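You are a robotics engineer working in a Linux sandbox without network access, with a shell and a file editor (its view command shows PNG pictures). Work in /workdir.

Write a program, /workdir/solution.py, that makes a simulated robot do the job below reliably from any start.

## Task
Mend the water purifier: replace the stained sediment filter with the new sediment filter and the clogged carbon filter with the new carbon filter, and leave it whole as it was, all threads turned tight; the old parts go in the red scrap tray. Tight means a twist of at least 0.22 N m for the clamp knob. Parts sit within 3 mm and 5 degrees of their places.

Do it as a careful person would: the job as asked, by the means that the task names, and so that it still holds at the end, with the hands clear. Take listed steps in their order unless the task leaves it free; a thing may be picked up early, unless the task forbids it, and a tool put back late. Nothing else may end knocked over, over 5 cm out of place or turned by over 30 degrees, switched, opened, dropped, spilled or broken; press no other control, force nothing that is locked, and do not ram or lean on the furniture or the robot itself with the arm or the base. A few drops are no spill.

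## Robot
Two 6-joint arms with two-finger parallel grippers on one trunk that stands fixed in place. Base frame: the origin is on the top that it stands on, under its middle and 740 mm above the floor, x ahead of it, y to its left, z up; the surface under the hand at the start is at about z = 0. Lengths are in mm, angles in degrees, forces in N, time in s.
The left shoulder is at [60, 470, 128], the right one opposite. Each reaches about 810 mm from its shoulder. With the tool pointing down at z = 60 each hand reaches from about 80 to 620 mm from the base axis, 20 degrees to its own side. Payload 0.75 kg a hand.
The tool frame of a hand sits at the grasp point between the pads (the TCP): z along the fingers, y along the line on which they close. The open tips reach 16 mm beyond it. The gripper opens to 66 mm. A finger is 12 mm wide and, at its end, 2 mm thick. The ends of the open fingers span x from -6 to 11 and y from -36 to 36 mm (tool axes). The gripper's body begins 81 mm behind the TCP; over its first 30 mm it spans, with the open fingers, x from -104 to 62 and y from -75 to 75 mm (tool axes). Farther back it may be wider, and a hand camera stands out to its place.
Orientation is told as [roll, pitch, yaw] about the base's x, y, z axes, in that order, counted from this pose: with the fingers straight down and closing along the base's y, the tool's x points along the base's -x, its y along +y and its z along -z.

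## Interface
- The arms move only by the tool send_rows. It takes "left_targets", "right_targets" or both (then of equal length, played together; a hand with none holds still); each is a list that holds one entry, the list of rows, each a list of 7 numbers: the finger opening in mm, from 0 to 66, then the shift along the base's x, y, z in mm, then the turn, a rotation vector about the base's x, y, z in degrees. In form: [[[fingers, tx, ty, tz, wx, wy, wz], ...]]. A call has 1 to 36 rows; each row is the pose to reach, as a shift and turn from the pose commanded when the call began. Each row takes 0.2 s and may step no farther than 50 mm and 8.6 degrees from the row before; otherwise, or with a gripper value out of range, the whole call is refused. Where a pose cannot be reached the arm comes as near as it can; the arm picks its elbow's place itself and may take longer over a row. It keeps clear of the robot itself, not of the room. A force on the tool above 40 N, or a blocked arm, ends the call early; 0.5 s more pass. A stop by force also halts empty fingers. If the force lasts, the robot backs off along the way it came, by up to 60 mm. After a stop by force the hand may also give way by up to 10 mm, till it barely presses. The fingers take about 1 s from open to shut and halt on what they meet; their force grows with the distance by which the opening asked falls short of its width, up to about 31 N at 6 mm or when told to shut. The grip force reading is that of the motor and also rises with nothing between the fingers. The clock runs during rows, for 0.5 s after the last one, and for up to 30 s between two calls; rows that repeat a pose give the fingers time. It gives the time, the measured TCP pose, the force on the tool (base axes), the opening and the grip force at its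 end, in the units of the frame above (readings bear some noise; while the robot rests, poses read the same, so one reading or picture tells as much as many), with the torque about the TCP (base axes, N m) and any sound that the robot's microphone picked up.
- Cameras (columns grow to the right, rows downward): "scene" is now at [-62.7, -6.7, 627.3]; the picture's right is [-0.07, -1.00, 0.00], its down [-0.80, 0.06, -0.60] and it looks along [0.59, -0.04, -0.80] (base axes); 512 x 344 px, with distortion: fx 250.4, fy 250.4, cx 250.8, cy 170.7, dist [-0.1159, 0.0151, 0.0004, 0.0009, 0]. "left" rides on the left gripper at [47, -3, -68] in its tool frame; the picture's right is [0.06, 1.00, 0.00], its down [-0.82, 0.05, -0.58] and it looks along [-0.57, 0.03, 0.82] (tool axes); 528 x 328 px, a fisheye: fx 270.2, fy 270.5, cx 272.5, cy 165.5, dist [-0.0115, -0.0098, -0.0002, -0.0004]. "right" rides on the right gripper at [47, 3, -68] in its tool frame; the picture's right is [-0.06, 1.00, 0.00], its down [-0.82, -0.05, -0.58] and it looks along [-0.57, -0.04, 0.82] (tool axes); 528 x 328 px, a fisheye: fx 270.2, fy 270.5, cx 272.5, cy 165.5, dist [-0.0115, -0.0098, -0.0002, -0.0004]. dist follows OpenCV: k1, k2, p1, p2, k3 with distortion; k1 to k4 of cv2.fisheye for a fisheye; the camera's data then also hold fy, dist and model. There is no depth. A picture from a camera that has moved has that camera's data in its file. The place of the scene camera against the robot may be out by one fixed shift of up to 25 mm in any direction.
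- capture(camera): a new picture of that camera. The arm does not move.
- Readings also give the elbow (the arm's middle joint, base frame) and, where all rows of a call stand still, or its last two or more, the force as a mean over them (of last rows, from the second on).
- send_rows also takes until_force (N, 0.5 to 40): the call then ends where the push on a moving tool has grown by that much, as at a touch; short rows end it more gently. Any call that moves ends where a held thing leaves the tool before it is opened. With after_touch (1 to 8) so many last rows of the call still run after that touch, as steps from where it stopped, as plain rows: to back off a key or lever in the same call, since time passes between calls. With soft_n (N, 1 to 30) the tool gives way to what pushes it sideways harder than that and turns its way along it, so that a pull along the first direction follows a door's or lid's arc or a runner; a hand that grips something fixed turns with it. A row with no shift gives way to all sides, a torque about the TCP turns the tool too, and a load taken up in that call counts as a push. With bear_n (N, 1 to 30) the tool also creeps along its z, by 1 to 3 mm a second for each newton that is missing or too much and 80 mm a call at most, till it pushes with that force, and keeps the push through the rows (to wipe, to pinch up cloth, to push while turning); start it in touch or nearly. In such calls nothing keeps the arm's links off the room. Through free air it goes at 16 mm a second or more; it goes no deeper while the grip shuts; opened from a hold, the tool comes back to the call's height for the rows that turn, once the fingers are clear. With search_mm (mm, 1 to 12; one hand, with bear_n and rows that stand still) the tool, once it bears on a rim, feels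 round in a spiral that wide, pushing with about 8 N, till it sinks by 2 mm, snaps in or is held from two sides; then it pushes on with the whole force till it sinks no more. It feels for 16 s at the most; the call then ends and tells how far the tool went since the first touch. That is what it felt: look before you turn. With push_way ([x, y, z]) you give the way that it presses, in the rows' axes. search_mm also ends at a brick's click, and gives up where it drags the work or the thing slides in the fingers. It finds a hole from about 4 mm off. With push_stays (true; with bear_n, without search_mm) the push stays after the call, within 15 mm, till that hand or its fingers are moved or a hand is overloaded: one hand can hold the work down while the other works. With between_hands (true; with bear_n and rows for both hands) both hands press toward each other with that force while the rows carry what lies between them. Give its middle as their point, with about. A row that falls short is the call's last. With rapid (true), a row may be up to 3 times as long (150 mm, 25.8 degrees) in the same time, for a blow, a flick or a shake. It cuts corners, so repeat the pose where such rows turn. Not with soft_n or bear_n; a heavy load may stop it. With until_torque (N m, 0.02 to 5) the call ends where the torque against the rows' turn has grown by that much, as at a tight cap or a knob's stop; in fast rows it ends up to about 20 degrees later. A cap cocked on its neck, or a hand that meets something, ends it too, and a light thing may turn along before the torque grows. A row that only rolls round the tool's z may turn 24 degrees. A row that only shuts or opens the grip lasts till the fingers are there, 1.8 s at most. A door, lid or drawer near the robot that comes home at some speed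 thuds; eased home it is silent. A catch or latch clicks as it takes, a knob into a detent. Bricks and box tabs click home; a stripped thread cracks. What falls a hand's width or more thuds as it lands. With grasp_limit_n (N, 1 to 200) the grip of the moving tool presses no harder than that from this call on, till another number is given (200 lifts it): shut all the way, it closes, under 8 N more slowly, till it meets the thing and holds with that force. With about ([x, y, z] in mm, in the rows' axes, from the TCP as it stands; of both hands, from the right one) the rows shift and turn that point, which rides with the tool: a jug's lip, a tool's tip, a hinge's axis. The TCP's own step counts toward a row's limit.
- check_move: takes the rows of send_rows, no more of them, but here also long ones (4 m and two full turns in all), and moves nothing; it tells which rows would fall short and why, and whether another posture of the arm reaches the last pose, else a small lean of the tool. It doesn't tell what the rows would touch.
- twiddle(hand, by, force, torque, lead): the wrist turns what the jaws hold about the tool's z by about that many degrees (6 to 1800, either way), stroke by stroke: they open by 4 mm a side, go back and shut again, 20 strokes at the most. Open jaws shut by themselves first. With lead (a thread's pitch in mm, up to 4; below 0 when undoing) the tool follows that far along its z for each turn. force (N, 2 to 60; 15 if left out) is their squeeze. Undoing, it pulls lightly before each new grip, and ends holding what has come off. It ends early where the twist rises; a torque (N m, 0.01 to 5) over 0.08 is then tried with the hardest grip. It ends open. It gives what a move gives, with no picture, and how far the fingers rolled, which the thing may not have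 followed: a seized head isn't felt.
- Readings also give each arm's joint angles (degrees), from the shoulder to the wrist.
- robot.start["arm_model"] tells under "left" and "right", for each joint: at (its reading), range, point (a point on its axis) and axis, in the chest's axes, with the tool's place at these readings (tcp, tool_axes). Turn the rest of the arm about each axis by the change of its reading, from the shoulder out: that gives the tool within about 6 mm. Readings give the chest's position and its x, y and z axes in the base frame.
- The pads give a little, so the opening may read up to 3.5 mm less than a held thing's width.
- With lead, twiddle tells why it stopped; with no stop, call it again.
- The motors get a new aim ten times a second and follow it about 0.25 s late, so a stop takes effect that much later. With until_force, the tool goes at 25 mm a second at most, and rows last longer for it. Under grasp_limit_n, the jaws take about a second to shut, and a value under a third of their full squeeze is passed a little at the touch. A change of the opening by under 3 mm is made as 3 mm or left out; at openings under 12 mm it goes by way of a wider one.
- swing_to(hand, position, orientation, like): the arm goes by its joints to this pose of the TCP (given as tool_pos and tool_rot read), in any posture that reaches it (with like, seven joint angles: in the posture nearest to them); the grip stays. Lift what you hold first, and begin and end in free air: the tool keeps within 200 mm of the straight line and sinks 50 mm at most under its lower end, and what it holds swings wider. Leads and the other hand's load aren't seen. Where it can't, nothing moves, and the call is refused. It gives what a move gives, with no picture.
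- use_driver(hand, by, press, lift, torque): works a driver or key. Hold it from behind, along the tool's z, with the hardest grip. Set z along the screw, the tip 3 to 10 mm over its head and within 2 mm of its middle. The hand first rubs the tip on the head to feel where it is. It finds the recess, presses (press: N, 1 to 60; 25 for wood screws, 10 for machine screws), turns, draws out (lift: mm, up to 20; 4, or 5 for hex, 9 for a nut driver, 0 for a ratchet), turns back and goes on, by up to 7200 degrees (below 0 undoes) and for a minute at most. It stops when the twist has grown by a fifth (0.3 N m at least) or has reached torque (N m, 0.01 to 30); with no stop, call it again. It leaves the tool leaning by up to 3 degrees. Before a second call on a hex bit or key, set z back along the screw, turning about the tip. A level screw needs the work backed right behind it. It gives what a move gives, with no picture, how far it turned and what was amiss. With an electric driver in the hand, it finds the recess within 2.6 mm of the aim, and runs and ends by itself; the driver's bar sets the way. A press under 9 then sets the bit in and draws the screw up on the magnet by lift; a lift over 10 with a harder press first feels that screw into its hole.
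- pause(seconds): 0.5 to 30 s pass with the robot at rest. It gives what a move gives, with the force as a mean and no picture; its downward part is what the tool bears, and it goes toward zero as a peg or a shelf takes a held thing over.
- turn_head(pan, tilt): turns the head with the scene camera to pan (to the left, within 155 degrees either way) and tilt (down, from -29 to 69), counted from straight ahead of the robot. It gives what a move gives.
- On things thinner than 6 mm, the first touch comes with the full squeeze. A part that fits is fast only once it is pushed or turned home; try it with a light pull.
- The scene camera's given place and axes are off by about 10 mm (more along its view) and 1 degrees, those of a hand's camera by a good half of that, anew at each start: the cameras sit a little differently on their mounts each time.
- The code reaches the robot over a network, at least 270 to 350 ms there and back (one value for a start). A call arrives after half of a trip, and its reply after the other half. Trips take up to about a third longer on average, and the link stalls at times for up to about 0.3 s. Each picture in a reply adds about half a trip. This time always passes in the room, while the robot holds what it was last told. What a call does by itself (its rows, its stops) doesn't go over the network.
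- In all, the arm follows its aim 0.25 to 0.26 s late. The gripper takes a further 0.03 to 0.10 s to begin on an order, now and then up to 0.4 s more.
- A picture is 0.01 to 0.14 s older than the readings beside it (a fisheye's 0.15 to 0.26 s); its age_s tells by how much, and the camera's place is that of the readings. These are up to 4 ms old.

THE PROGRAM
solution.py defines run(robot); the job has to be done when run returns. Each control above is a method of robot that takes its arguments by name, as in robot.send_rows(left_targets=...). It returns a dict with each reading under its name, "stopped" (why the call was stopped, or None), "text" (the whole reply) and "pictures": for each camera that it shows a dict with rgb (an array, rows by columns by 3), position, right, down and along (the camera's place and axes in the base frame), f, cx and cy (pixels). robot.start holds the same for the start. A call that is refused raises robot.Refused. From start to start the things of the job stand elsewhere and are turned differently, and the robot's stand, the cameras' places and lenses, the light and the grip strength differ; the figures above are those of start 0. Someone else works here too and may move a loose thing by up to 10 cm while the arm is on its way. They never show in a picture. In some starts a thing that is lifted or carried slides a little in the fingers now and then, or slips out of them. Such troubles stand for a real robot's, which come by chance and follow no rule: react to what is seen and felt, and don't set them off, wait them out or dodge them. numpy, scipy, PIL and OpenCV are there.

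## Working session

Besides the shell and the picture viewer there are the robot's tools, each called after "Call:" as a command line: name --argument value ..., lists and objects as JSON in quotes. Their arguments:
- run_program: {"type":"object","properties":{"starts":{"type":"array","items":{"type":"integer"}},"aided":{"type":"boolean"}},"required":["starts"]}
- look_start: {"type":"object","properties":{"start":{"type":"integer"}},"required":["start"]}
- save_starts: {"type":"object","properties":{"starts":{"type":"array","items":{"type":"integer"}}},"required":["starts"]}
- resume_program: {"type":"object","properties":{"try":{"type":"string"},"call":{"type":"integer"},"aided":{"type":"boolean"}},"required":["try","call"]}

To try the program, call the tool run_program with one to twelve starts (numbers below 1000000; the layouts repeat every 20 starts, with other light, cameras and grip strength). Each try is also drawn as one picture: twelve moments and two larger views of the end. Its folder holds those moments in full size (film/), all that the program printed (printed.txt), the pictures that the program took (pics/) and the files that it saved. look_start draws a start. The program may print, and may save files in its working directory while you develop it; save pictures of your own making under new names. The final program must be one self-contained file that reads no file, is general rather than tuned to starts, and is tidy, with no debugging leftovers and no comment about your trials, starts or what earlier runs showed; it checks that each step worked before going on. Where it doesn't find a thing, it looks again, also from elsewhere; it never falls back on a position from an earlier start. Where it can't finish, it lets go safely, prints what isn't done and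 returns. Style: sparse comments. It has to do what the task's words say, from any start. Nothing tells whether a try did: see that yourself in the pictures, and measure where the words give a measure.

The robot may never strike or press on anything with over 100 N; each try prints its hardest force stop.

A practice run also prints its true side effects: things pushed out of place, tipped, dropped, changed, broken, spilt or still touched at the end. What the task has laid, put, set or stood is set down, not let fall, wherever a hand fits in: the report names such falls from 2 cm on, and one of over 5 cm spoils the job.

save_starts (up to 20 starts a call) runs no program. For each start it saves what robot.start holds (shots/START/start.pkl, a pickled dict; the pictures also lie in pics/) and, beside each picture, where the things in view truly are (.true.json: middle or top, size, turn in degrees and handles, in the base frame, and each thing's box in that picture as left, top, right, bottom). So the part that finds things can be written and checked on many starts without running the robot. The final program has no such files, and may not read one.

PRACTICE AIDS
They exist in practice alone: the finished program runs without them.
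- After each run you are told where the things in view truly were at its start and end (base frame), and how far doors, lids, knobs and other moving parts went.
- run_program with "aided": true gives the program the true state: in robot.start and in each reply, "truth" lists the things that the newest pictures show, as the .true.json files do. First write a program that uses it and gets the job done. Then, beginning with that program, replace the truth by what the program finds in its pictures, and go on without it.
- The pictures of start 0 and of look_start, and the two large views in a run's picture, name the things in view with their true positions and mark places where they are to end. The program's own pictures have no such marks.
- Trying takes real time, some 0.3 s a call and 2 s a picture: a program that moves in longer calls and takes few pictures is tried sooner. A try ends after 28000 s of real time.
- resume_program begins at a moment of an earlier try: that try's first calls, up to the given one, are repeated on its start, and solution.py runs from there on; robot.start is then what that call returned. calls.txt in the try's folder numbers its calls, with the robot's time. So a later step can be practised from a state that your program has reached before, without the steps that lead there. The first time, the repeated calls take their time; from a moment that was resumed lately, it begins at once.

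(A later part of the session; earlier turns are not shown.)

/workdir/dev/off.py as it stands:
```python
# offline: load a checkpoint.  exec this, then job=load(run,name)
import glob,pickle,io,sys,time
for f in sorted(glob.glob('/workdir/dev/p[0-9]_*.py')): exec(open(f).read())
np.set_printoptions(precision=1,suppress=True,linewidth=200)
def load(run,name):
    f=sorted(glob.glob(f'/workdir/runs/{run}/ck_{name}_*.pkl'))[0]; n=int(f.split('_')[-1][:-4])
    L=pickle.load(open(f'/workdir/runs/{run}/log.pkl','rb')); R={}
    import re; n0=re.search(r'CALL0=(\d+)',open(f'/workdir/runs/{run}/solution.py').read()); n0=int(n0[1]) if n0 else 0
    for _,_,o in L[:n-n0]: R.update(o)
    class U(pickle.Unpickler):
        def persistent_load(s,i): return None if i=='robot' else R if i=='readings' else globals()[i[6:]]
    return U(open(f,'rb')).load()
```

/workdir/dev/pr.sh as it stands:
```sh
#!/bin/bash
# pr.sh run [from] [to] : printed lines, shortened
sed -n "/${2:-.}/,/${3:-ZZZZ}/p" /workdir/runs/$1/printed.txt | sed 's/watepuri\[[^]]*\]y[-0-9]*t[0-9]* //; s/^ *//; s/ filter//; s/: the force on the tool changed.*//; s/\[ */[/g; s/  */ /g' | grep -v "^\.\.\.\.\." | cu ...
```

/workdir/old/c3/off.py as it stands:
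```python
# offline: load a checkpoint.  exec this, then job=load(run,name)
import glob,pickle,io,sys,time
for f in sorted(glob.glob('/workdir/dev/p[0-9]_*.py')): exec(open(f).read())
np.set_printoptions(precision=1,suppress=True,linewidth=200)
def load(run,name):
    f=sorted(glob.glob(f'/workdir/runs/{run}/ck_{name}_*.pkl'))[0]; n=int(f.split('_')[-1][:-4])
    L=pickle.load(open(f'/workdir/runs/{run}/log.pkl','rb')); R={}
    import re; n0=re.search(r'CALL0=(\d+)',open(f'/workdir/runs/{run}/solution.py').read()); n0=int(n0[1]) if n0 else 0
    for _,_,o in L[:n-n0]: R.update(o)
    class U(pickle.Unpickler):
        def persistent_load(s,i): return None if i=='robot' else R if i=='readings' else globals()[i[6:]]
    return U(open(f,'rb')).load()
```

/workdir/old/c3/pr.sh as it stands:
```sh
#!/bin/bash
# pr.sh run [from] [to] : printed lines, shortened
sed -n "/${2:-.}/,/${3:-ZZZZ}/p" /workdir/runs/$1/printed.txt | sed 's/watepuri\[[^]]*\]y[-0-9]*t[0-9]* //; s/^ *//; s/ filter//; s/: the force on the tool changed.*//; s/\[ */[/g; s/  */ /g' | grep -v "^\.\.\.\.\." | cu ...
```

Call:
run_program --starts '[100,101,102]'

```text
start 100: the program ran to its end; ended at 1297 s after 458 calls; force stops 0; side effects: none; picture: runs/045_start100/film.png
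truly, at the start (base frame, mm): water purifier middle [245.0, -114.0, 83.0], turned -132.0 degrees; new sediment filter middle [299.0, 289.0, 54.0], turned -87.0 degrees; new carbon filter middle [302.0, 217.0, 54.0], turned -87.0 degrees; membrane filter middle [267.0, -147.0, 76.0], turned -132.0 degrees; mineral filter middle [318.0, -91.0, 76.0], turned -132.0 degrees; purifier cover middle [264.0, -94.0, 164.0], turned -132.0 degrees; stained sediment filter middle [261.0, -40.0, 76.0], turned -132.0 degrees; clogged carbon filter middle [210.0, -96.0, 76.0], turned -132.0 degrees; scrap top [302.0, -334.0, 4.0], turned -90.0 degrees; red scrap tray middle [302.0, -334.0, 15.0], turned -90.0 degrees; blue shorts middle [461.0, 478.0, 34.0], its own corners (two of the hem, then the upper outer ends) [[471.0, 524.0, 1.0], [342.0, 515.0, 1.0], [343.0, 410.0, 6.0], [491.0, 385.0, 2.0]], the middle of its top edge [385.0, 458.0, 1.0], 18% lying open; purifier leaflet middle [549.0, -86.0, 133.0], turned -90.0 degrees; purple spares tray middle [300.0, 253.0, 7.0], turned -87.0 degrees
truly, at the end (base frame, mm): water purifier middle [246.0, -114.0, 83.0], turned -132.0 degrees; new sediment filter middle [261.0, -39.0, 76.0], turned -130.0 degrees; new carbon filter middle [210.0, -95.0, 76.0], turned -141.0 degrees; membrane filter middle [267.0, -147.0, 76.0], turned -132.0 degrees; purifier cover middle [265.0, -93.0, 164.0], turned -132.0 degrees; stained sediment filter middle [336.0, -311.0, 54.0], turned 178.0 degrees; clogged carbon filter middle [288.0, -361.0, 54.0], turned 162.0 degrees; scrap top [302.0, -334.0, 4.0], turned -90.0 degrees; red scrap tray middle [302.0, -334.0, 15.0], turned -90.0 degrees; purple spares tray middle [301.0, 253.0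, 7.0], turned -87.0 degrees; blue shorts middle [461.0, 478.0, 34.0], its own corners (two of the hem, then the upper outer ends) [[471.0, 524.0, 1.0], [342.0, 515.0, 1.0], [343.0, 410.0, 6.0], [491.0, 385.0, 2.0]], the middle of its top edge [385.0, 458.0, 1.0], 18% lying open
Trying to put the filter head back: the filter head does not go on.
The purifier is mended.

start 101: the program ran to its end; ended at 1123 s after 408 calls; force stops 0; side effects: none; picture: runs/045_start101/film.png
truly, at the start (base frame, mm): water purifier middle [259.0, -27.0, 83.0], turned -49.0 degrees; new sediment filter middle [346.0, 339.0, 54.0], turned -90.0 degrees; new carbon filter middle [346.0, 267.0, 54.0], turned -90.0 degrees; mineral filter middle [245.0, 48.0, 76.0], turned -49.0 degrees; purifier cover middle [241.0, -6.0, 164.0], turned -49.0 degrees; stained sediment filter middle [188.0, -2.0, 76.0], turned -49.0 degrees; clogged carbon filter middle [238.0, -59.0, 76.0], turned -49.0 degrees; scrap top [324.0, -295.0, 4.0], turned -111.0 degrees; red scrap tray middle [324.0, -295.0, 15.0], turned -111.0 degrees; purifier leaflet middle [545.0, -5.0, 133.0], turned -89.0 degrees; purple spares tray middle [346.0, 303.0, 7.0], turned -90.0 degrees
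truly, at the end (base frame, mm): water purifier middle [259.0, -27.0, 83.0], turned -49.0 degrees; new sediment filter middle [188.0, -2.0, 76.0], turned -51.0 degrees; new carbon filter middle [238.0, -59.0, 76.0], turned 162.0 degrees; membrane filter middle [295.0, -9.0, 76.0], turned -49.0 degrees; mineral filter middle [245.0, 48.0, 76.0], turned -50.0 degrees; purifier cover middle [242.0, -7.0, 164.0], turned -47.0 degrees; stained sediment filter middle [362.0, -281.0, 54.0], turned -21.0 degrees; clogged carbon filter middle [290.0, -314.0, 54.0], turned -51.0 degrees; scrap top [324.0, -295.0, 4.0], turned -111.0 degrees; red scrap tray middle [324.0, -295.0, 15.0], turned -111.0 degrees; purple spares tray middle [346.0, 303.0, 7.0], turned -90.0 degrees; blue shorts middle [461.0, 528.0, 34.0], its own corners (two of the hem, then the upper outer ends) [[471.0, 574.0, 1.0], [342.0, 565.0, 1.0], [343.0, 460.0, 6.0], [491.0, 435.0, 2.0]], the middle of its top edge [385.0, 508.0, 1.0], 18% lying open
Trying to put the clamp knob back: the clamp knob is not where it was seen.
The purifier is mended.

start 102: the program ran to its end; ended at 1530 s after 532 calls; force stops 4, the hardest at 52 N; side effects: none; picture: runs/045_start102/film.png
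truly, at the start (base frame, mm): water purifier middle [251.0, -89.0, 83.0], turned -39.0 degrees; new sediment filter middle [286.0, 212.0, 54.0], turned 13.0 degrees; new carbon filter middle [350.0, 154.0, 54.0], turned -57.0 degrees; membrane filter middle [283.0, -66.0, 76.0], turned -39.0 degrees; mineral filter middle [224.0, -18.0, 76.0], turned -39.0 degrees; purifier cover middle [229.0, -72.0, 164.0], turned -39.0 degrees; stained sediment filter middle [176.0, -77.0, 76.0], turned -39.0 degrees; clogged carbon filter middle [235.0, -125.0, 76.0], turned -39.0 degrees; scrap top [284.0, -423.0, 4.0], turned -52.0 degrees; blue shorts middle [461.0, 428.0, 34.0], its own corners (two of the hem, then the upper outer ends) [[471.0, 474.0, 1.0], [342.0, 465.0, 1.0], [343.0, 360.0, 6.0], [491.0, 335.0, 2.0]], the middle of its top edge [385.0, 408.0, 1.0], 18% lying open; red scrap tray middle [284.0, -423.0, 15.0], turned -52.0 degrees; purifier leaflet middle [562.0, -103.0, 133.0], turned -88.0 degrees; purple spares tray middle [330.0, 185.0, 7.0], turned -57.0 degrees
truly, at the end (base frame, mm): water purifier middle [251.0, -89.0, 83.0], turned -39.0 degrees; new sediment filter middle [176.0, -76.0, 76.0], turned -92.0 degrees; new carbon filter middle [235.0, -125.0, 76.0], turned -119.0 degrees; membrane filter middle [283.0, -66.0, 76.0], turned -39.0 degrees; mineral filter middle [224.0, -18.0, 76.0], turned -39.0 degrees; filter head middle [229.0, -72.0, 135.0], turned -39.0 degrees; purifier cover middle [21.0, 206.0, 39.0], turned -79.0 degrees; clamp knob middle [229.0, -72.0, 162.0], turned -127.0 degrees; stained sediment filter middle [325.0, -438.0, 54.0], turned -36.0 degrees; clogged carbon filter middle [251.0, -431.0, 54.0], turned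 -81.0 degrees; red scrap tray middle [284.0, -423.0, 15.0], turned -52.0 degrees; blue shorts middle [461.0, 428.0, 34.0], its own corners (two of the hem, then the upper outer ends) [[471.0, 474.0, 1.0], [342.0, 465.0, 1.0], [343.0, 360.0, 6.0], [491.0, 335.0, 2.0]], the middle of its top edge [385.0, 408.0, 1.0], 18% lying open; purple spares tray middle [328.0, 187.0, 7.0], turned -58.0 degrees
Trying to fit the new carbon filter: the purifier cannot be made out.
Trying to put the cover back: the cover slipped out of the fingers.
Trying to put the cover back: the left hand met something.
Trying to put the cover back: the left hand met something.
Trying to put the cover back: the left hand met something.
Trying to put the cover back: the left hand met something.
Not done: put the cover back.
```

View /workdir/runs/045_start102/film.png

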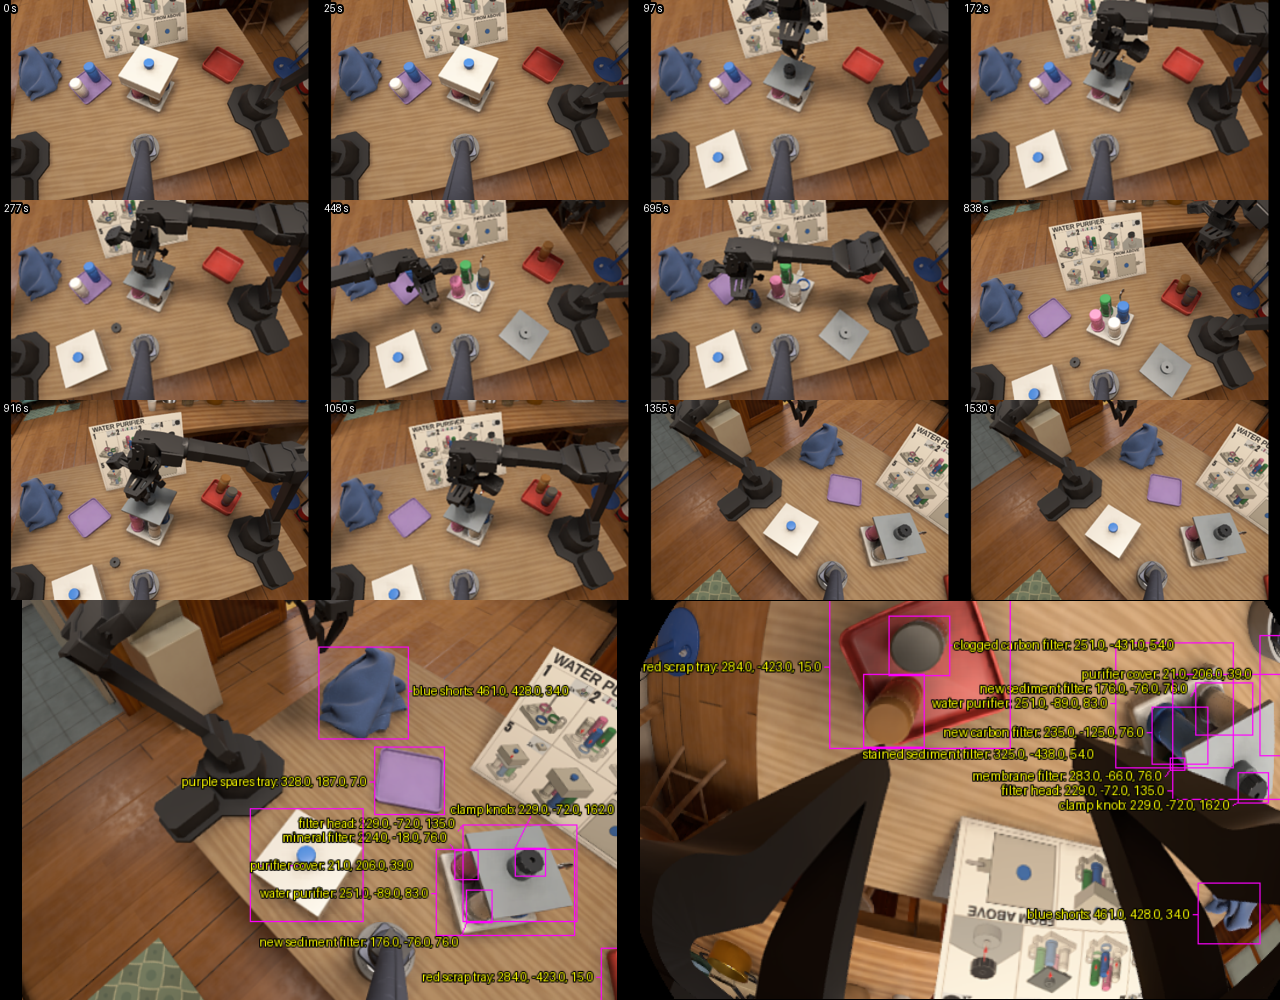

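```bash
cd /workdir && ls runs/045_start102 runs/045_start102/pics | tail -40 && tail -90 runs/045_start102/calls.txt | cut -c1-200
```

```text
512_left.json
512_left.png
514_left.json
514_left.png
518_left.json
518_left.png
521_left.json
521_left.png
528_scene.json
528_scene.png
531_left.json
531_left.png
535_left.json
535_left.png
537_left.json
537_left.png
543_scene.json
543_scene.png
546_left.json
546_left.png
550_left.json
550_left.png
552_left.json
552_left.png
558_scene.json
558_scene.png
561_left.json
561_left.png
565_left.json
565_left.png
567_left.json
567_left.png
573_scene.json
573_scene.png
576_left.json
576_left.png
580_left.json
580_left.png
582_left.json
582_left.png
443 1227.0 s send_rows
444 1228.3 s send_rows
445 1229.7 s send_rows
446 1230.9 s send_rows
447 1232.6 s send_rows
448 1235.2 s send_rows
449 1237.3 s send_rows
450 1241.2 s send_rows
451 1242.5 s turn_head
452 1242.9 s capture
453 1249.5 s send_rows
454 1251.0 s send_rows
455 1251.3 s capture
456 1256.4 s send_rows
457 1256.8 s capture
458 1261.3 s send_rows
459 1261.7 s capture
460 1267.2 s send_rows
461 1270.9 s send_rows
462 1274.6 s send_rows
463 1275.2 s capture
464 1277.4 s send_rows
465 1279.5 s send_rows
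466 1279.9 s capture
467 1282.8 s send_rows
468 1285.0 s send_rows
469 1287.4 s send_rows
470 1289.3 s send_rows
471 1293.7 s send_rows
472 1295.7 s turn_head
473 1296.1 s capture
474 1320.8 s send_rows
475 1322.3 s send_rows
476 1322.6 s capture
477 1333.3 s send_rows
478 1334.6 s send_rows
479 1336.5 s send_rows
480 1336.9 s capture
481 1340.1 s send_rows
482 1340.5 s capture
483 1344.0 s send_rows
484 1345.5 s send_rows
485 1349.4 s send_rows
486 1351.0 s send_rows
487 1354.3 s send_rows
488 1354.6 s capture
489 1377.8 s send_rows
490 1379.2 s send_rows
491 1379.6 s capture
492 1391.7 s send_rows
493 1393.0 s send_rows
494 1394.8 s send_rows
495 1395.2 s capture
496 1398.6 s send_rows
497 1399.0 s capture
498 1402.5 s send_rows
499 1404.1 s send_rows
500 1408.0 s send_rows
501 1409.7 s send_rows
502 1413.0 s send_rows
503 1413.3 s capture
504 1437.3 s send_rows
505 1438.8 s send_rows
506 1439.2 s capture
507 1450.5 s send_rows
508 1451.7 s send_rows
509 1453.7 s send_rows
510 1454.0 s capture
511 1457.6 s send_rows
512 1457.9 s capture
513 1461.3 s send_rows
514 1462.8 s send_rows
515 1466.7 s send_rows
516 1468.3 s send_rows
517 1471.6 s send_rows
518 1471.9 s capture
519 1496.8 s send_rows
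520 1498.3 s send_rows
521 1498.7 s capture
522 1508.3 s send_rows
523 1509.6 s send_rows
524 1511.4 s send_rows
525 1511.8 s capture
526 1515.2 s send_rows
527 1515.5 s capture
528 1519.0 s send_rows
529 1520.5 s send_rows
530 1524.3 s send_rows
531 1526.0 s send_rows
532 1529.4 s send_rows
```

```bash
cd /workdir && python3 -c "
import cv2,numpy as np,json
P='runs/045_start102/pics/'
ims=[cv2.imread(P+n+'.png') for n in ['514_left','518_left','521_left','576_left','580_left','582_left']]
cv2.imwrite('v/m.png',np.vstack([np.hstack(ims[:3]),np.hstack(ims[3:])]))
for n in ['514_left','518_left','521_left','576_left','580_left','582_left']:
    j=json.load(open(P+n+'.json')); print(n,j['position'],j['along'])
"; ls runs/045_start102 runs/045_start102/film
```

```text
514_left [35.5, 310.9, 139.5] [-0.2145, -0.8518, -0.478]
518_left [33.0, 298.5, 121.0] [-0.2075, -0.8573, -0.4711]
521_left [33.3, 302.2, 139.4] [-0.213, -0.8477, -0.4858]
576_left [42.0, 288.3, 263.2] [-0.0266, -0.5631, -0.826]
580_left [29.1, 279.1, 238.1] [-0.0577, -0.562, -0.8251]
582_left [74.7, 270.6, 202.4] [0.1457, -0.5387, -0.8298]
runs/045_start102:
calls.txt
film
film.png
pics
printed.txt
solution.py

runs/045_start102/film:
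00_0s.png
01_25s.png
02_97s.png
03_172s.png
04_277s.png
05_448s.png
06_695s.png
07_838s.png
08_916s.png
09_1050s.png
10_1355s.png
11_1530s.png
```

View /workdir/v/m.png

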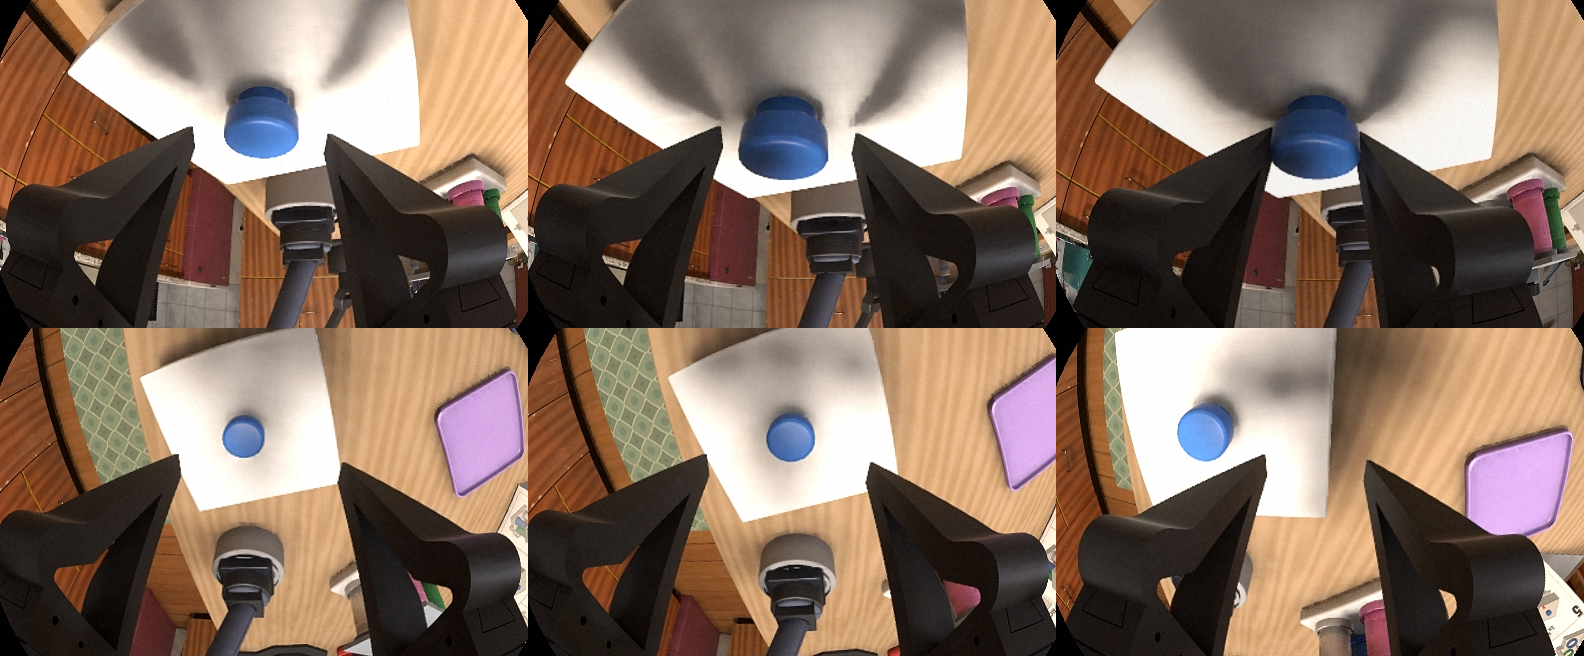

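```bash
cd /workdir && for r in runs/*; do if grep -aq "left the tool\|slipped\|SLIP" $r/printed.txt 2>/dev/null && ! grep -aq "DROP" $r/printed.txt; then echo "$r: $(grep -a 'SLIP\|slipped\|left the tool' $r/printed.txt | head -2 | cut -c1-130 | tr '\n' '|')"; fi; done; ls runs | wc -l; cat dev/tools.py dev/b3.py dev/b4.py
```

```text
runs/016_start16:       STOP 19 stopped in row 11 (right hand): the held thing left the tool; the commanded pose is now the measured one|
runs/017_start36:       STOP 22 stopped in row 9 (right hand): the held thing left the tool; the commanded pose is now the measured one|
runs/026_start3:       STOP 242 stopped in row 7 (right hand): the held thing left the tool; the commanded pose is now the measured one|TROUBLE scrap the clogged carbon filter the clogged carbon filter slipped out of the fingers|
runs/026_start4:       STOP 96 stopped in row 8 (left hand): the held thing left the tool; the commanded pose is now the measured one|TROUBLE unscrew the clamp knob the clamp knob slipped out of the fingers|
runs/032_start17:       STOP 445 stopped in row 5 (left hand): the held thing left the tool; the commanded pose is now the measured one|SLIP 445 cover at [302.6 -62.9 136.2] t=1277 stopped in row 5 (left hand):  of 15|
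runs/036_start20:       STOP 228 stopped in row 8 (left hand): the held thing left the tool; the commanded pose is now the measured one|SLIP 228 new carbon filter at [334.   73.2  32.3] t=648 stopped in row 8 (left hand):  of 9|
runs/036_start23:       STOP 26 stopped in row 10 (right hand): the held thing left the tool; the commanded pose is now the measured one|SLIP 26 cover at [365.7  18.4 179.1] t=64 stopped in row 10 (right hand) of 13|
runs/045_start102: Trying to put the cover back: the cover slipped out of the fingers.|
95
import glob,pickle,json,sys,time,os
for f in sorted(glob.glob('/workdir/dev/p[0-4]_*.py')): exec(open(f).read())
np.set_printoptions(precision=2,suppress=True,linewidth=200)
def toolpose(o,h): return pose(o[h+'_tool_pos'],Rotation.from_euler('xyz',o[h+'_tool_rot'],degrees=True).as_matrix()@DOWN)
def canvas(p,sc=2,gamma=.7,mask=True):
    im=(255*(p.rgb[:,:,::-1]/255)**gamma).astype('u1')
    if mask: im[~p.clear]=im[~p.clear]*.7+np.array([40,0,0])
    return cv2.resize(im,None,fx=sc,fy=sc,interpolation=cv2.INTER_CUBIC)
def draw(im,p,shapes,T,col=(0,255,0)):
    sc=im.shape[1]/p.size[0]
    P=(shapes if callable(shapes) else shapes.edges)(inv(T)[:3,3])[0]
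    for u in p.project(apply(T,P)):
        if abs(u).max()<3000: cv2.circle(im,tuple(np.int32((u+.5)*sc)),1,col,-1)
    return im
def sheet(ims,cols,out='/workdir/v/m.png'):
    ims=list(ims)
    H=max(i.shape[0] for i in ims);W=max(i.shape[1] for i in ims)
    ims=[cv2.copyMakeBorder(i,0,H-i.shape[0],0,W-i.shape[1],0) for i in ims]
    while len(ims)%cols: ims.append(np.zeros_like(ims[0]))
    cv2.imwrite(out,np.vstack([np.hstack(ims[k:k+cols]) for k in range(0,len(ims),cols)]))
def shots(run):
    last={}
    for nm,k,o in pickle.load(open(f'/workdir/runs/{run}/log.pkl','rb')):
        last.update({a:b for a,b in o.items() if a!='pictures'})
        if nm=='capture': yield k['camera'],o['pictures'][k['camera']],dict(last)
def mount(start,h):
    s=pickle.load(open(f'/workdir/shots/{start}/start.pkl','rb')); p=Picture(s['pictures'][h]); N=inv(p.pose)@toolpose(s,h)
    return find_fingers(p,N,66.)+(N,)
def tune(build,x0,views,steps=(2,1,.5,.25),spread=(15,15,15,5,5,5),fixed=()):
    """views: [picture,T]; coordinate search on model sizes"""
    x=dict(x0)
    def cost(x,upd=False):
        m=build(**x);s=0
        for v in views:
            T,q,n=refine(v[0],m.edges,v[1],v[1],spread,reaches=(4,2.5))
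            s+=q
            if upd: v[1]=T
        return s/len(views)
    best=cost(x,True)
    for st in steps:
        for rep in range(2):
            ch=False
            for k in x:
                if k in fixed: continue
                for sg in (1,-1):
                    while True:
                        y={**x,k:x[k]+sg*st}; c=cost(y)
                        if c>best+1e-4: x=y;best=max(c,cost(x,True));ch=True
                        else: break
            if not ch: break
        print(st,x,round(best,4))
    return x
def fits(run):
    """call number -> list of (picture, model, camera, guess, args, result)"""
    out={}
    for n,rgb,clear,at,shapes,spots,period,camera,guess,a,o in pickle.load(open(f'/workdir/runs/{run}/fits.pkl','rb')):
        p=Picture.__new__(Picture); p.__dict__.update(at); p.rgb=rgb.astype('f4'); p.smooth=cv2.GaussianBlur(p.rgb,(0,0),.8)
        p.clear=np.unpackbits(clear)[:rgb.shape[0]*rgb.shape[1]].reshape(rgb.shape[:2])>0
        S=[]
        for c,v in shapes:
            s=globals()[c].__new__(globals()[c]); s.__dict__.update(v); S.append(s)
        out.setdefault(n,[]).append((p,Model(S,spots,period),camera,guess,a,o))
    return out
exec(open('/workdir/dev/off.py').read())
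exec('def canvas'+open('/workdir/dev/tools.py').read().split('def canvas')[1].split('def shots')[0])
C=pickle.load(open('/workdir/v/cases.pkl','rb'))
def case(i):
    c=C[i]; job=load(c['run'],c['ck']); h=job.hands[c['cam']]; h.readings=c['R']
    th=next(t for t in (job.cover,job.head,job.knob,*job.old.values(),*job.new.values()) if t.name==c['name'])
    return c,job,h,th
if __name__=='__main__':
    ims=[]
    for i in map(int,sys.argv[1:]):
        c=C[i]; p=Picture(c['hand']); u=p.project(apply(inv(p.pose),np.array(c['truth']['centre'],float))); r=int(270*(75 if 'filter' in c['name'] and 'head' not in c['name'] else 30 if 'knob' in c['name'] else 120)/norm(p.pose[:3,3]-c['truth']['centre']))
        im=cv2.getRectSubPix(canvas(p,1,.7,False),(2*r,2*r),tuple(map(float,u))); im=cv2.resize(im,(380,380),interpolation=cv2.INTER_CUBIC)
        cv2.putText(im,f"{i} t{c['truth']['tilt']}",(5,15),0,.5,(0,255,255),1); ims.append(im)
    sheet(ims,4)
src=open('/workdir/dev/b3.py').read().split("if __name__")[0]; exec(src)
LEANS={'cover':(0,90,164,180),'filter head':(0,166,180),'clamp knob':(0,90,180)}
def middle(th,T): return apply(T,Z*th.own.height/2)
def stances(th,foot):
    corners=np.vstack([s.corners() for s in th.own.shapes])
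    for lean in LEANS.get(th.name,(0,90)):
        R=rot(Y*lean); yield pose(foot-R[:,2]*[1,1,0]*th.own.height/2-Z*(corners@R[2]).min(),R)
def hunt(p,th,camera,guesses,radius,lift,keep=3):
    fits=[]
    for G in guesses:
        for s,T in sweep(p,th.own,camera,G,radius,lift,180,keep):
            T,share,count=refine(p,th.own.edges,camera@T,camera@T,[15,15,15,5,5,5 if th.own.period else .01],reaches=(5,3.5,2.5,2))
            fits.append((share*min(count/30,1),tint_share(p,th.own,T),s,inv(camera)@T,count))
    return fits
def renew(job):
    job.head.own=HEAD; job.cover.own=COVER; job.knob.own=KNOB
if __name__=='__main__':
  for i in map(int,sys.argv[1:]):
    c,job,h,th=case(i); renew(job); t0=time.time()
    p=Picture(c['scene']); p.pose=shifted(p.pose,job.scene_shift); cam=inv(p.pose)
    seat=job.purifier.pose@job.seats[th]
    fits=hunt(p,th,cam,stances(th,seat[:3,3]),90,18)
    for o in job.standing: hide_shapes(p,[s for s in o.model.shapes if s.solid],cam@o.pose)
    fits+=hunt(p,th,cam,stances(th,th.pose[:3,3]*[1,1,0]),320,0)
    tc=np.array(c['truth']['centre'])
    fits.sort(key=lambda f:-(f[0]+.5*f[1]+f[2]))
    print(i,th.name,'tilt',c['truth']['tilt'],'%.0fs'%(time.time()-t0),' | '.join('%s%.2f %.2f %.2f d%.0f l%.0f'%('*' if norm(middle(th,f[3])-tc)<35 else '',f[0],f[1],f[2],norm(middle(th,f[3])-tc),lean_of(f[3])) for f in fits[:4]),flush=True)
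```

```bash
cd /workdir && W=190 dev/pr.sh 044_start4 DROP | head -60; echo; W=190 dev/pr.sh 044_start9 DROP | grep -a "try\|SEARCH\|Trying\|SLIP" | head -40
```

```text
DROP clamp knob
SLIP 91 clamp knob at [187.2 -75.3 121.9] t=243 w 0.0
Trying to unscrew the clamp knob: the clamp knob slipped out of the fingers.
== trouble done at call 91, t=243
try #100 [444.8 -26. 18.9] l93 -> [453.6 -38.7 17.9] l98 q0.83 c0.84
try #100 [444.9 -25.3 7.8] l179 -> [467.8 10.8 29.3] l164 q0.49 c1.00
try #100 [439.9 -20.1 8.2] l2 -> [451.2 -7.9 41.4] l10 q0.53 c0.87
try #100 [450.3 -72.4 11.6] l2 -> [448.7 -48.2 -3.3] l4 q0.48 c0.75
try #100 [436.7 -48.2 8.1] l180 -> [456.3 20.8 5.7] l170 q0.59 c0.75
SEARCH #100 7s clamp knob [453.6 -38.7 17.9] lean 98 clamknob[256, -26, 17]y-90t90
choose left clamp knob cost 626 spin -23 lean 46 0.7s
choose right clamp knob cost 123 spin 67 lean 58 0.7s
look #104 r clamp knob ok q0.85 c0.79 1.4s [456.2 -32.9 6.6] l100 d [11.7 1.3 -3.8 -4.5 2.7 0.6] clamknob[256, -26, 17]y-90t90
choose right clamp knob cost 248 spin 73 lean 61 1.8s
Trying to unscrew the clamp knob: the right hand has no way to take the clamp knob.
== trouble done at call 104, t=272
try #111 [444.5 -45.7 17.8] l89 -> [453.4 -48.5 -15.1] l85 q0.59 c0.99
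try #111 [443.9 -45.4 18. ] l90 -> [463.4 -88.2 27.3] l91 q0.72 c0.86
try #111 [441. -48.9 7.6] l180 -> [459.8 -2. 42.7] l167 q0.50 c0.95
try #111 [452.4 -17.4 8.8] l179 -> [451.7 -42.5 0.9] l169 q0.55 c0.79
try #111 [443.4 -18.9 9. ] l1 -> [448.7 -10.1 46.2] l7 q0.58 c0.93
try #111 [460.5 -57.6 9.1] l3 -> [451.7 -42.8 -13.2] l8 q0.54 c0.72
SEARCH #111 8s clamp knob [463.4 -88.2 27.3] lean 91 clamknob[256, -26, 17]y-90t90
choose left clamp knob cost 552 spin -23 lean 41 0.8s
choose right clamp knob cost 40 spin 62 lean 55 1.0s
look #115 r clamp knob ok q0.58 c0.89 0.6s [506.5 -74.4 66.5] l94 d [-39.6 41.8 -14.3 -6.9 3.6 1.5] clamknob[256, -26, 17]y-90t90
choose right clamp knob cost 42 spin 72 lean 58 0.7s
look #117 r clamp knob FAIL q0.45 c0.59 0.9s [506.5 -74.4 66.5] l94 d [0. -0. 0. 0. -0. 0.] clamknob[256, -26, 17]y-90t90
Trying to unscrew the clamp knob: the clamp knob is not where it was seen.
== trouble done at call 117, t=305
try #126 [507.4 -73.8 19.2] l92 -> [506.9 -19.8 25.9] l93 q0.60 c0.89
try #126 [506.8 -43.5 19.4] l88 -> [514.3 -68.9 29.7] l87 q0.63 c0.79
try #126 [519. -69.6 12.1] l178 -> [507.7 -50.7 22.6] l167 q0.53 c0.74
try #126 [514.5 -69.9 9. ] l1 -> [524.1 -71.6 -8. ] l5 q0.51 c0.84
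try #126 [554.7 -35.5 8.5] l1 -> [523.5 7. -13.1] l9 q0.63 c0.88
try #130 [257.9 -11.6 18. ] l93 -> [296.4 12.9 39.5] l92 q0.55 c0.90
try #130 [247.5 -32.1 11.1] l1 -> [299. 18.1 44.1] l1 q0.57 c0.95
try #130 [258.7 -32.4 10.5] l178 -> [275.7 -8.3 -3.9] l174 q0.64 c0.71
try #134 [266.4 76. 155. ] l89 -> [273.3 85.5 135.9] l94 q0.43 c1.00
try #134 [265.7 75.8 154.3] l89 -> [289.8 82.6 133.2] l86 q0.43 c1.00
try #134 [273.8 75.6 147.1] l179 -> [274.1 85. 183.2] l176 q0.56 c1.00
try #134 [234.3 69.2 181.9] l1 -> [274.2 85.7 167. ] l3 q0.66 c1.00
try #134 [258.2 74. 146.2] l2 -> [275.6 85.5 165.6] l7 q0.67 c1.00
SEARCH #134 15s clamp knob [275.6 85.5 165.6] lean 7 clamknob[256, -26, 17]y-90t90
choose left clamp knob cost 16 spin -26 lean 9 1.4s
choose right clamp knob cost 26 spin 7 lean 22 0.7s
look #136 l clamp knob ok q0.64 c1.00 0.7s [276.6 84.5 166.5] l9 d [1.9 -0.5 0.8 -0.7 -2.2 -7.7] clamknob[256, -26, 17]y-90t90
choose left clamp knob cost 16 spin -49 lean 10 0.8s
look #138 l clamp knob ok q0.56 c0.96 0.5s [281.3 83.1 155.4] l8 d [2.8 0.6 -11.7 -2.2 0.5 -4.5] clamknob[256, -26, 17]y-90t90
look #141 l clamp knob ok q0.84 c1.00 1.0s [281.4 84.6 152.5] l1 d [-2.6 1. -2.8 -1.1 6.8 1.6] clamknob[256, -26, 17]y-90t90
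close_in #141 t366 left [279.2 82.9 166.8] z [4.8 -7.4 -56.6] q6 -55.0 F [2.5 -3.9 1. ] Tz -0.01 w 53.6
Trying to unscrew the clamp knob: the fingers did not close on the clamp knob.
== trouble done at call 142, t=373
try #151 [514.4 -45.2 18.5] l92 -> [526.3 -62.1 16.6] l94 q0.80 c0.59
try #151 [530.3 -89.8 18. ] l87 -> [525.1 -116. -4.4] l85 q0.71 c0.99
try #151 [496.1 -41.8 8.5] l2 -> [521.5 -6.9 -4.5] l17 q0.66 c0.92
try #151 [513.3 -43.4 10.3] l179 -> [513.6 -37.2 -5. ] l171 q0.54 c0.75
try #151 [505.1 -42.2 18.2] l92 -> [517.8 -10.4 15. ] l99 q0.74 c1.00
try #151 [522.2 -81. 12.1] l179 -> [509.5 -20.8 30.5] l167 q0.47 c0.98
try #151 [524.6 -80.6 11.1] l3 -> [528.5 -74.3 -20.5] l6 q0.53 c0.87

SLIP 110 clamp knob at [223.5 145.9 127.9] t=306 w 0.0
Trying to unscrew the clamp knob: the clamp knob slipped out of the fingers.
try #118 [228.4 -73.2 153.1] l85 -> [224.8 -67.3 152.1] l75 q0.58 c0.96
try #118 [219.2 -67.4 158.9] l92 -> [276.6 -8.8 163.9] l89 q0.56 c0.92
try #118 [216.6 -71.5 145.9] l0 -> [272.6 -14. 157. ] l5 q0.50 c0.94
try #118 [235.9 -66.8 145.6] l179 -> [223. -51.3 136. ] l170 q0.66 c0.64
try #122 [-17.1 15.2 17.2] l94 -> [-24.3 -1.4 20.4] l90 q0.54 c1.00
try #122 [-17.1 15.2 17.2] l94 -> [-24.3 -1.4 20.4] l90 q0.54 c1.00
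try #122 [-15.6 18.2 10.2] l178 -> [-20.4 -0.4 4.7] l173 q0.57 c1.00
try #122 [-10.9 28.6 17.2] l90 -> [20.5 19.2 48.4] l90 q0.57 c1.00
try #122 [12.7 -12.2 10.8] l1 -> [27.3 8.7 17.1] l2 q0.45 c1.00
try #122 [6.3 5.2 10.4] l1 -> [27.2 8.3 16.7] l4 q0.43 c1.00
try #122 [16. -34.2 11.2] l179 -> [-20.4 -0. 5.7] l173 q0.57 c1.00
try #126 [293. -17.8 154. ] l88 -> [280.2 -8.9 140.4] l96 q0.42 c0.93
try #126 [285.7 -16.8 144.1] l1 -> [285.6 -1.8 127.5] l6 q0.44 c0.76
try #126 [280.6 -16.5 172.4] l180 -> [275.9 -62.6 146.6] l179 q0.42 c0.89
SEARCH #126 19s clamp knob [-20.4 -0.4 4.7] lean 173 clamknob[245, 74, 16]y169t45
Trying to unscrew the clamp knob: the right hand has no way to take the clamp knob.
try #135 [2.8 -28.3 18.2] l89 -> [-4.9 -14.1 14.5] l92 q0.54 c1.00
try #135 [-6.4 -31.3 17.9] l88 -> [-1.9 -10.7 37.7] l89 q0.52 c0.98
try #135 [23.2 23.6 17.1] l96 -> [-4.7 -4.8 23.3] l98 q0.50 c0.99
try #135 [-10.3 -33.5 10.2] l179 -> [-1.2 2.4 11.7] l172 q0.50 c0.95
try #135 [-8.9 -34.3 10.9] l1 -> [-1.6 -2. 12.9] l4 q0.50 c0.91
try #135 [15. -3.7 10.4] l1 -> [-4.2 48.1 24.3] l12 q0.47 c1.00
try #135 [38.2 -21.7 10.8] l179 -> [-2. -3.4 36. ] l175 q0.47 c1.00
try #135 [21.5 22.4 10.7] l179 -> [7.2 6.6 2.1] l170 q0.48 c1.00
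try #138 [278.5 -20.1 181.3] l89 -> [272.4 -16.7 181.6] l97 q0.40 c0.84
try #138 [290.9 -19.7 164.9] l179 -> [279.5 -62.4 148.8] l174 q0.45 c0.87
try #138 [264.9 -20.7 180.8] l2 -> [281.3 -6.7 168. ] l5 q0.60 c0.49
try #138 [283.1 -20. 154.7] l2 -> [283.1 -4.6 133.1] l13 q0.49 c0.71
try #140 [232.6 -74.8 151.2] l87 -> [232.5 -72.1 150.4] l91 q0.55 c0.96
try #140 [195.4 -35.1 142.8] l179 -> [239.6 -61.2 113.3] l168 q0.52 c0.92
try #140 [197.4 -72.7 144.4] l179 -> [255.5 -87.8 159.2] l175 q0.60 c0.80
try #140 [208.9 -68.9 187.6] l92 -> [232. -76.7 162.9] l93 q0.60 c1.00
try #140 [194.8 -72. 159.5] l1 -> [236.2 -73.1 134.3] l4 q0.49 c0.93
SEARCH #140 19s clamp knob [232. -76.7 162.9] lean 93 clamknob[245, 74, 16]y169t45
Trying to unscrew the clamp knob: the right hand has no way to take the clamp knob.
try #148 [-7.2 -43. 17.8] l88 -> [-1.7 0.3 17. ] l88 q0.50 c0.99
try #148 [15.7 -31.5 17.8] l90 -> [0.3 -2.7 26.3] l89 q0.53 c1.00
try #148 [0.4 -24.8 17.7] l92 -> [-7.2 -19. 53.7] l98 q0.58 c1.00
```

```bash
cd /workdir && cat dev/off.py dev/g3.py && python3 -c "
import pickle,numpy as np
C=pickle.load(open('v/cases.pkl','rb'))
for i,c in enumerate(C): print(i,c['run'],c['name'],[int(v) for v in c['truth']['centre']],c['truth']['tilt'],list(c.keys()) if i==0 else '')
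"
```

```text
# offline: load a checkpoint.  exec this, then job=load(run,name)
import glob,pickle,io,sys,time
for f in sorted(glob.glob('/workdir/dev/p[0-9]_*.py')): exec(open(f).read())
np.set_printoptions(precision=1,suppress=True,linewidth=200)
def load(run,name):
    f=sorted(glob.glob(f'/workdir/runs/{run}/ck_{name}_*.pkl'))[0]; n=int(f.split('_')[-1][:-4])
    L=pickle.load(open(f'/workdir/runs/{run}/log.pkl','rb')); R={}
    import re; n0=re.search(r'CALL0=(\d+)',open(f'/workdir/runs/{run}/solution.py').read()); n0=int(n0[1]) if n0 else 0
    for _,_,o in L[:n-n0]: R.update(o)
    class U(pickle.Unpickler):
        def persistent_load(s,i): return None if i=='robot' else R if i=='readings' else globals()[i[6:]]
    return U(open(f,'rb')).load()
KEEP=True
def run(robot):
    job=begin(robot)
    try:
        job.survey(); a,b=job.hands['left'],job.hands['right']
        for th in job.new.values():
            job.pick(a,th,job.free_places(th,[a])[0][0])
            level=pose(R=align(-Z,-Y)@DOWN); job.carry(a,shifted(level,MEETING-apply(level@a.grasp,th.own.middle)))
            W=a.pose@a.grasp; b.go(holding(W[:3,3],90,66)@pose(-Z*25)); b.picture(); print('PIC',SPY.n)
            b.go(holding(W[:3,3]+[0,20,30],90,30)@pose(-Z*35)); b.picture(); a.picture()
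            job.clear(a); job.park(a)
    finally: finish(); print('.'*2500)
0 037_start1 new sediment filter [329, 325, 54] 0 ['run', 'ck', 'name', 'scene', 'cam', 'hand', 'R', 'truth']
1 037_start1 new carbon filter [336, 267, 54] 0 
2 037_start1 cover [367, 189, 39] 180 
3 037_start11 new sediment filter [379, 317, 26] 90 
4 037_start11 new carbon filter [285, 138, 22] 90 
5 037_start11 cover [76, 224, 39] 180 
6 037_start2 new sediment filter [274, 186, 54] 0 
7 037_start2 new carbon filter [339, 157, 54] 0 
8 037_start2 cover [103, 243, 39] 180 
9 037_start4 new sediment filter [142, 294, 22] 90 
10 037_start4 new carbon filter [279, 260, 54] 0 
11 037_start4 cover [177, -58, 75] 90 
12 037_start5 new sediment filter [319, 299, 54] 0 
13 037_start5 new carbon filter [348, 241, 54] 0 
14 037_start5 cover [380, 18, 168] 4 
15 037_start6 new sediment filter [382, 329, 54] 0 
16 037_start6 new carbon filter [395, 258, 26] 90 
17 037_start6 cover [265, 301, 41] 163 
18 037_start7 new sediment filter [369, 294, 54] 0 
19 037_start7 new carbon filter [219, 175, 22] 90 
20 037_start7 cover [194, 272, 41] 165 
21 037_start8 new sediment filter [353, 305, 26] 90 
22 037_start8 new carbon filter [345, 254, 54] 0 
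23 037_start8 cover [191, -297, 39] 180 
24 037_start9 new sediment filter [336, 309, 54] 0 
25 037_start9 new carbon filter [313, 236, 54] 0 
26 037_start9 cover [453, -161, 41] 168 
27 039_start0 clamp knob [244, -21, 145] 0 
28 039_start0 filter head [264, -94, 136] 0 
29 039_start1 clamp knob [211, -49, 145] 180 
30 039_start1 filter head [242, -5, 136] 0 
31 039_start2 clamp knob [219, -122, 151] 90 
32 039_start2 filter head [229, -72, 136] 0 
33 039_start4 clamp knob [250, 26, 145] 0 
34 039_start4 filter head [95, 116, 17] 178 
35 039_start4 stained sediment filter [172, 223, 22] 90 
36 039_start4 clogged carbon filter [158, -75, 22] 90 
37 039_start6 clamp knob [268, 1, 170] 0 
38 039_start7 clamp knob [245, -79, 145] 180 
39 039_start7 filter head [75, -86, 18] 176 
40 039_start7 stained sediment filter [132, -72, 50] 82 
41 039_start7 clogged carbon filter [394, -212, 22] 90 
42 039_start8 clamp knob [205, 67, 145] 0 
43 039_start8 filter head [80, 212, 17] 180 
44 039_start8 stained sediment filter [85, 116, 22] 90 
45 039_start8 clogged carbon filter [213, -37, 76] 0 
46 039_start9 clamp knob [287, 24, 145] 0 
47 039_start9 filter head [162, 56, 17] 180 
48 039_start9 stained sediment filter [242, 166, 22] 90 
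49 039_start9 clogged carbon filter [251, -23, 76] 0 
```

```bash
cd /workdir && python3 dev/b3.py 27 33 42 46 29 38 31 37
```

```text
(no output)
```

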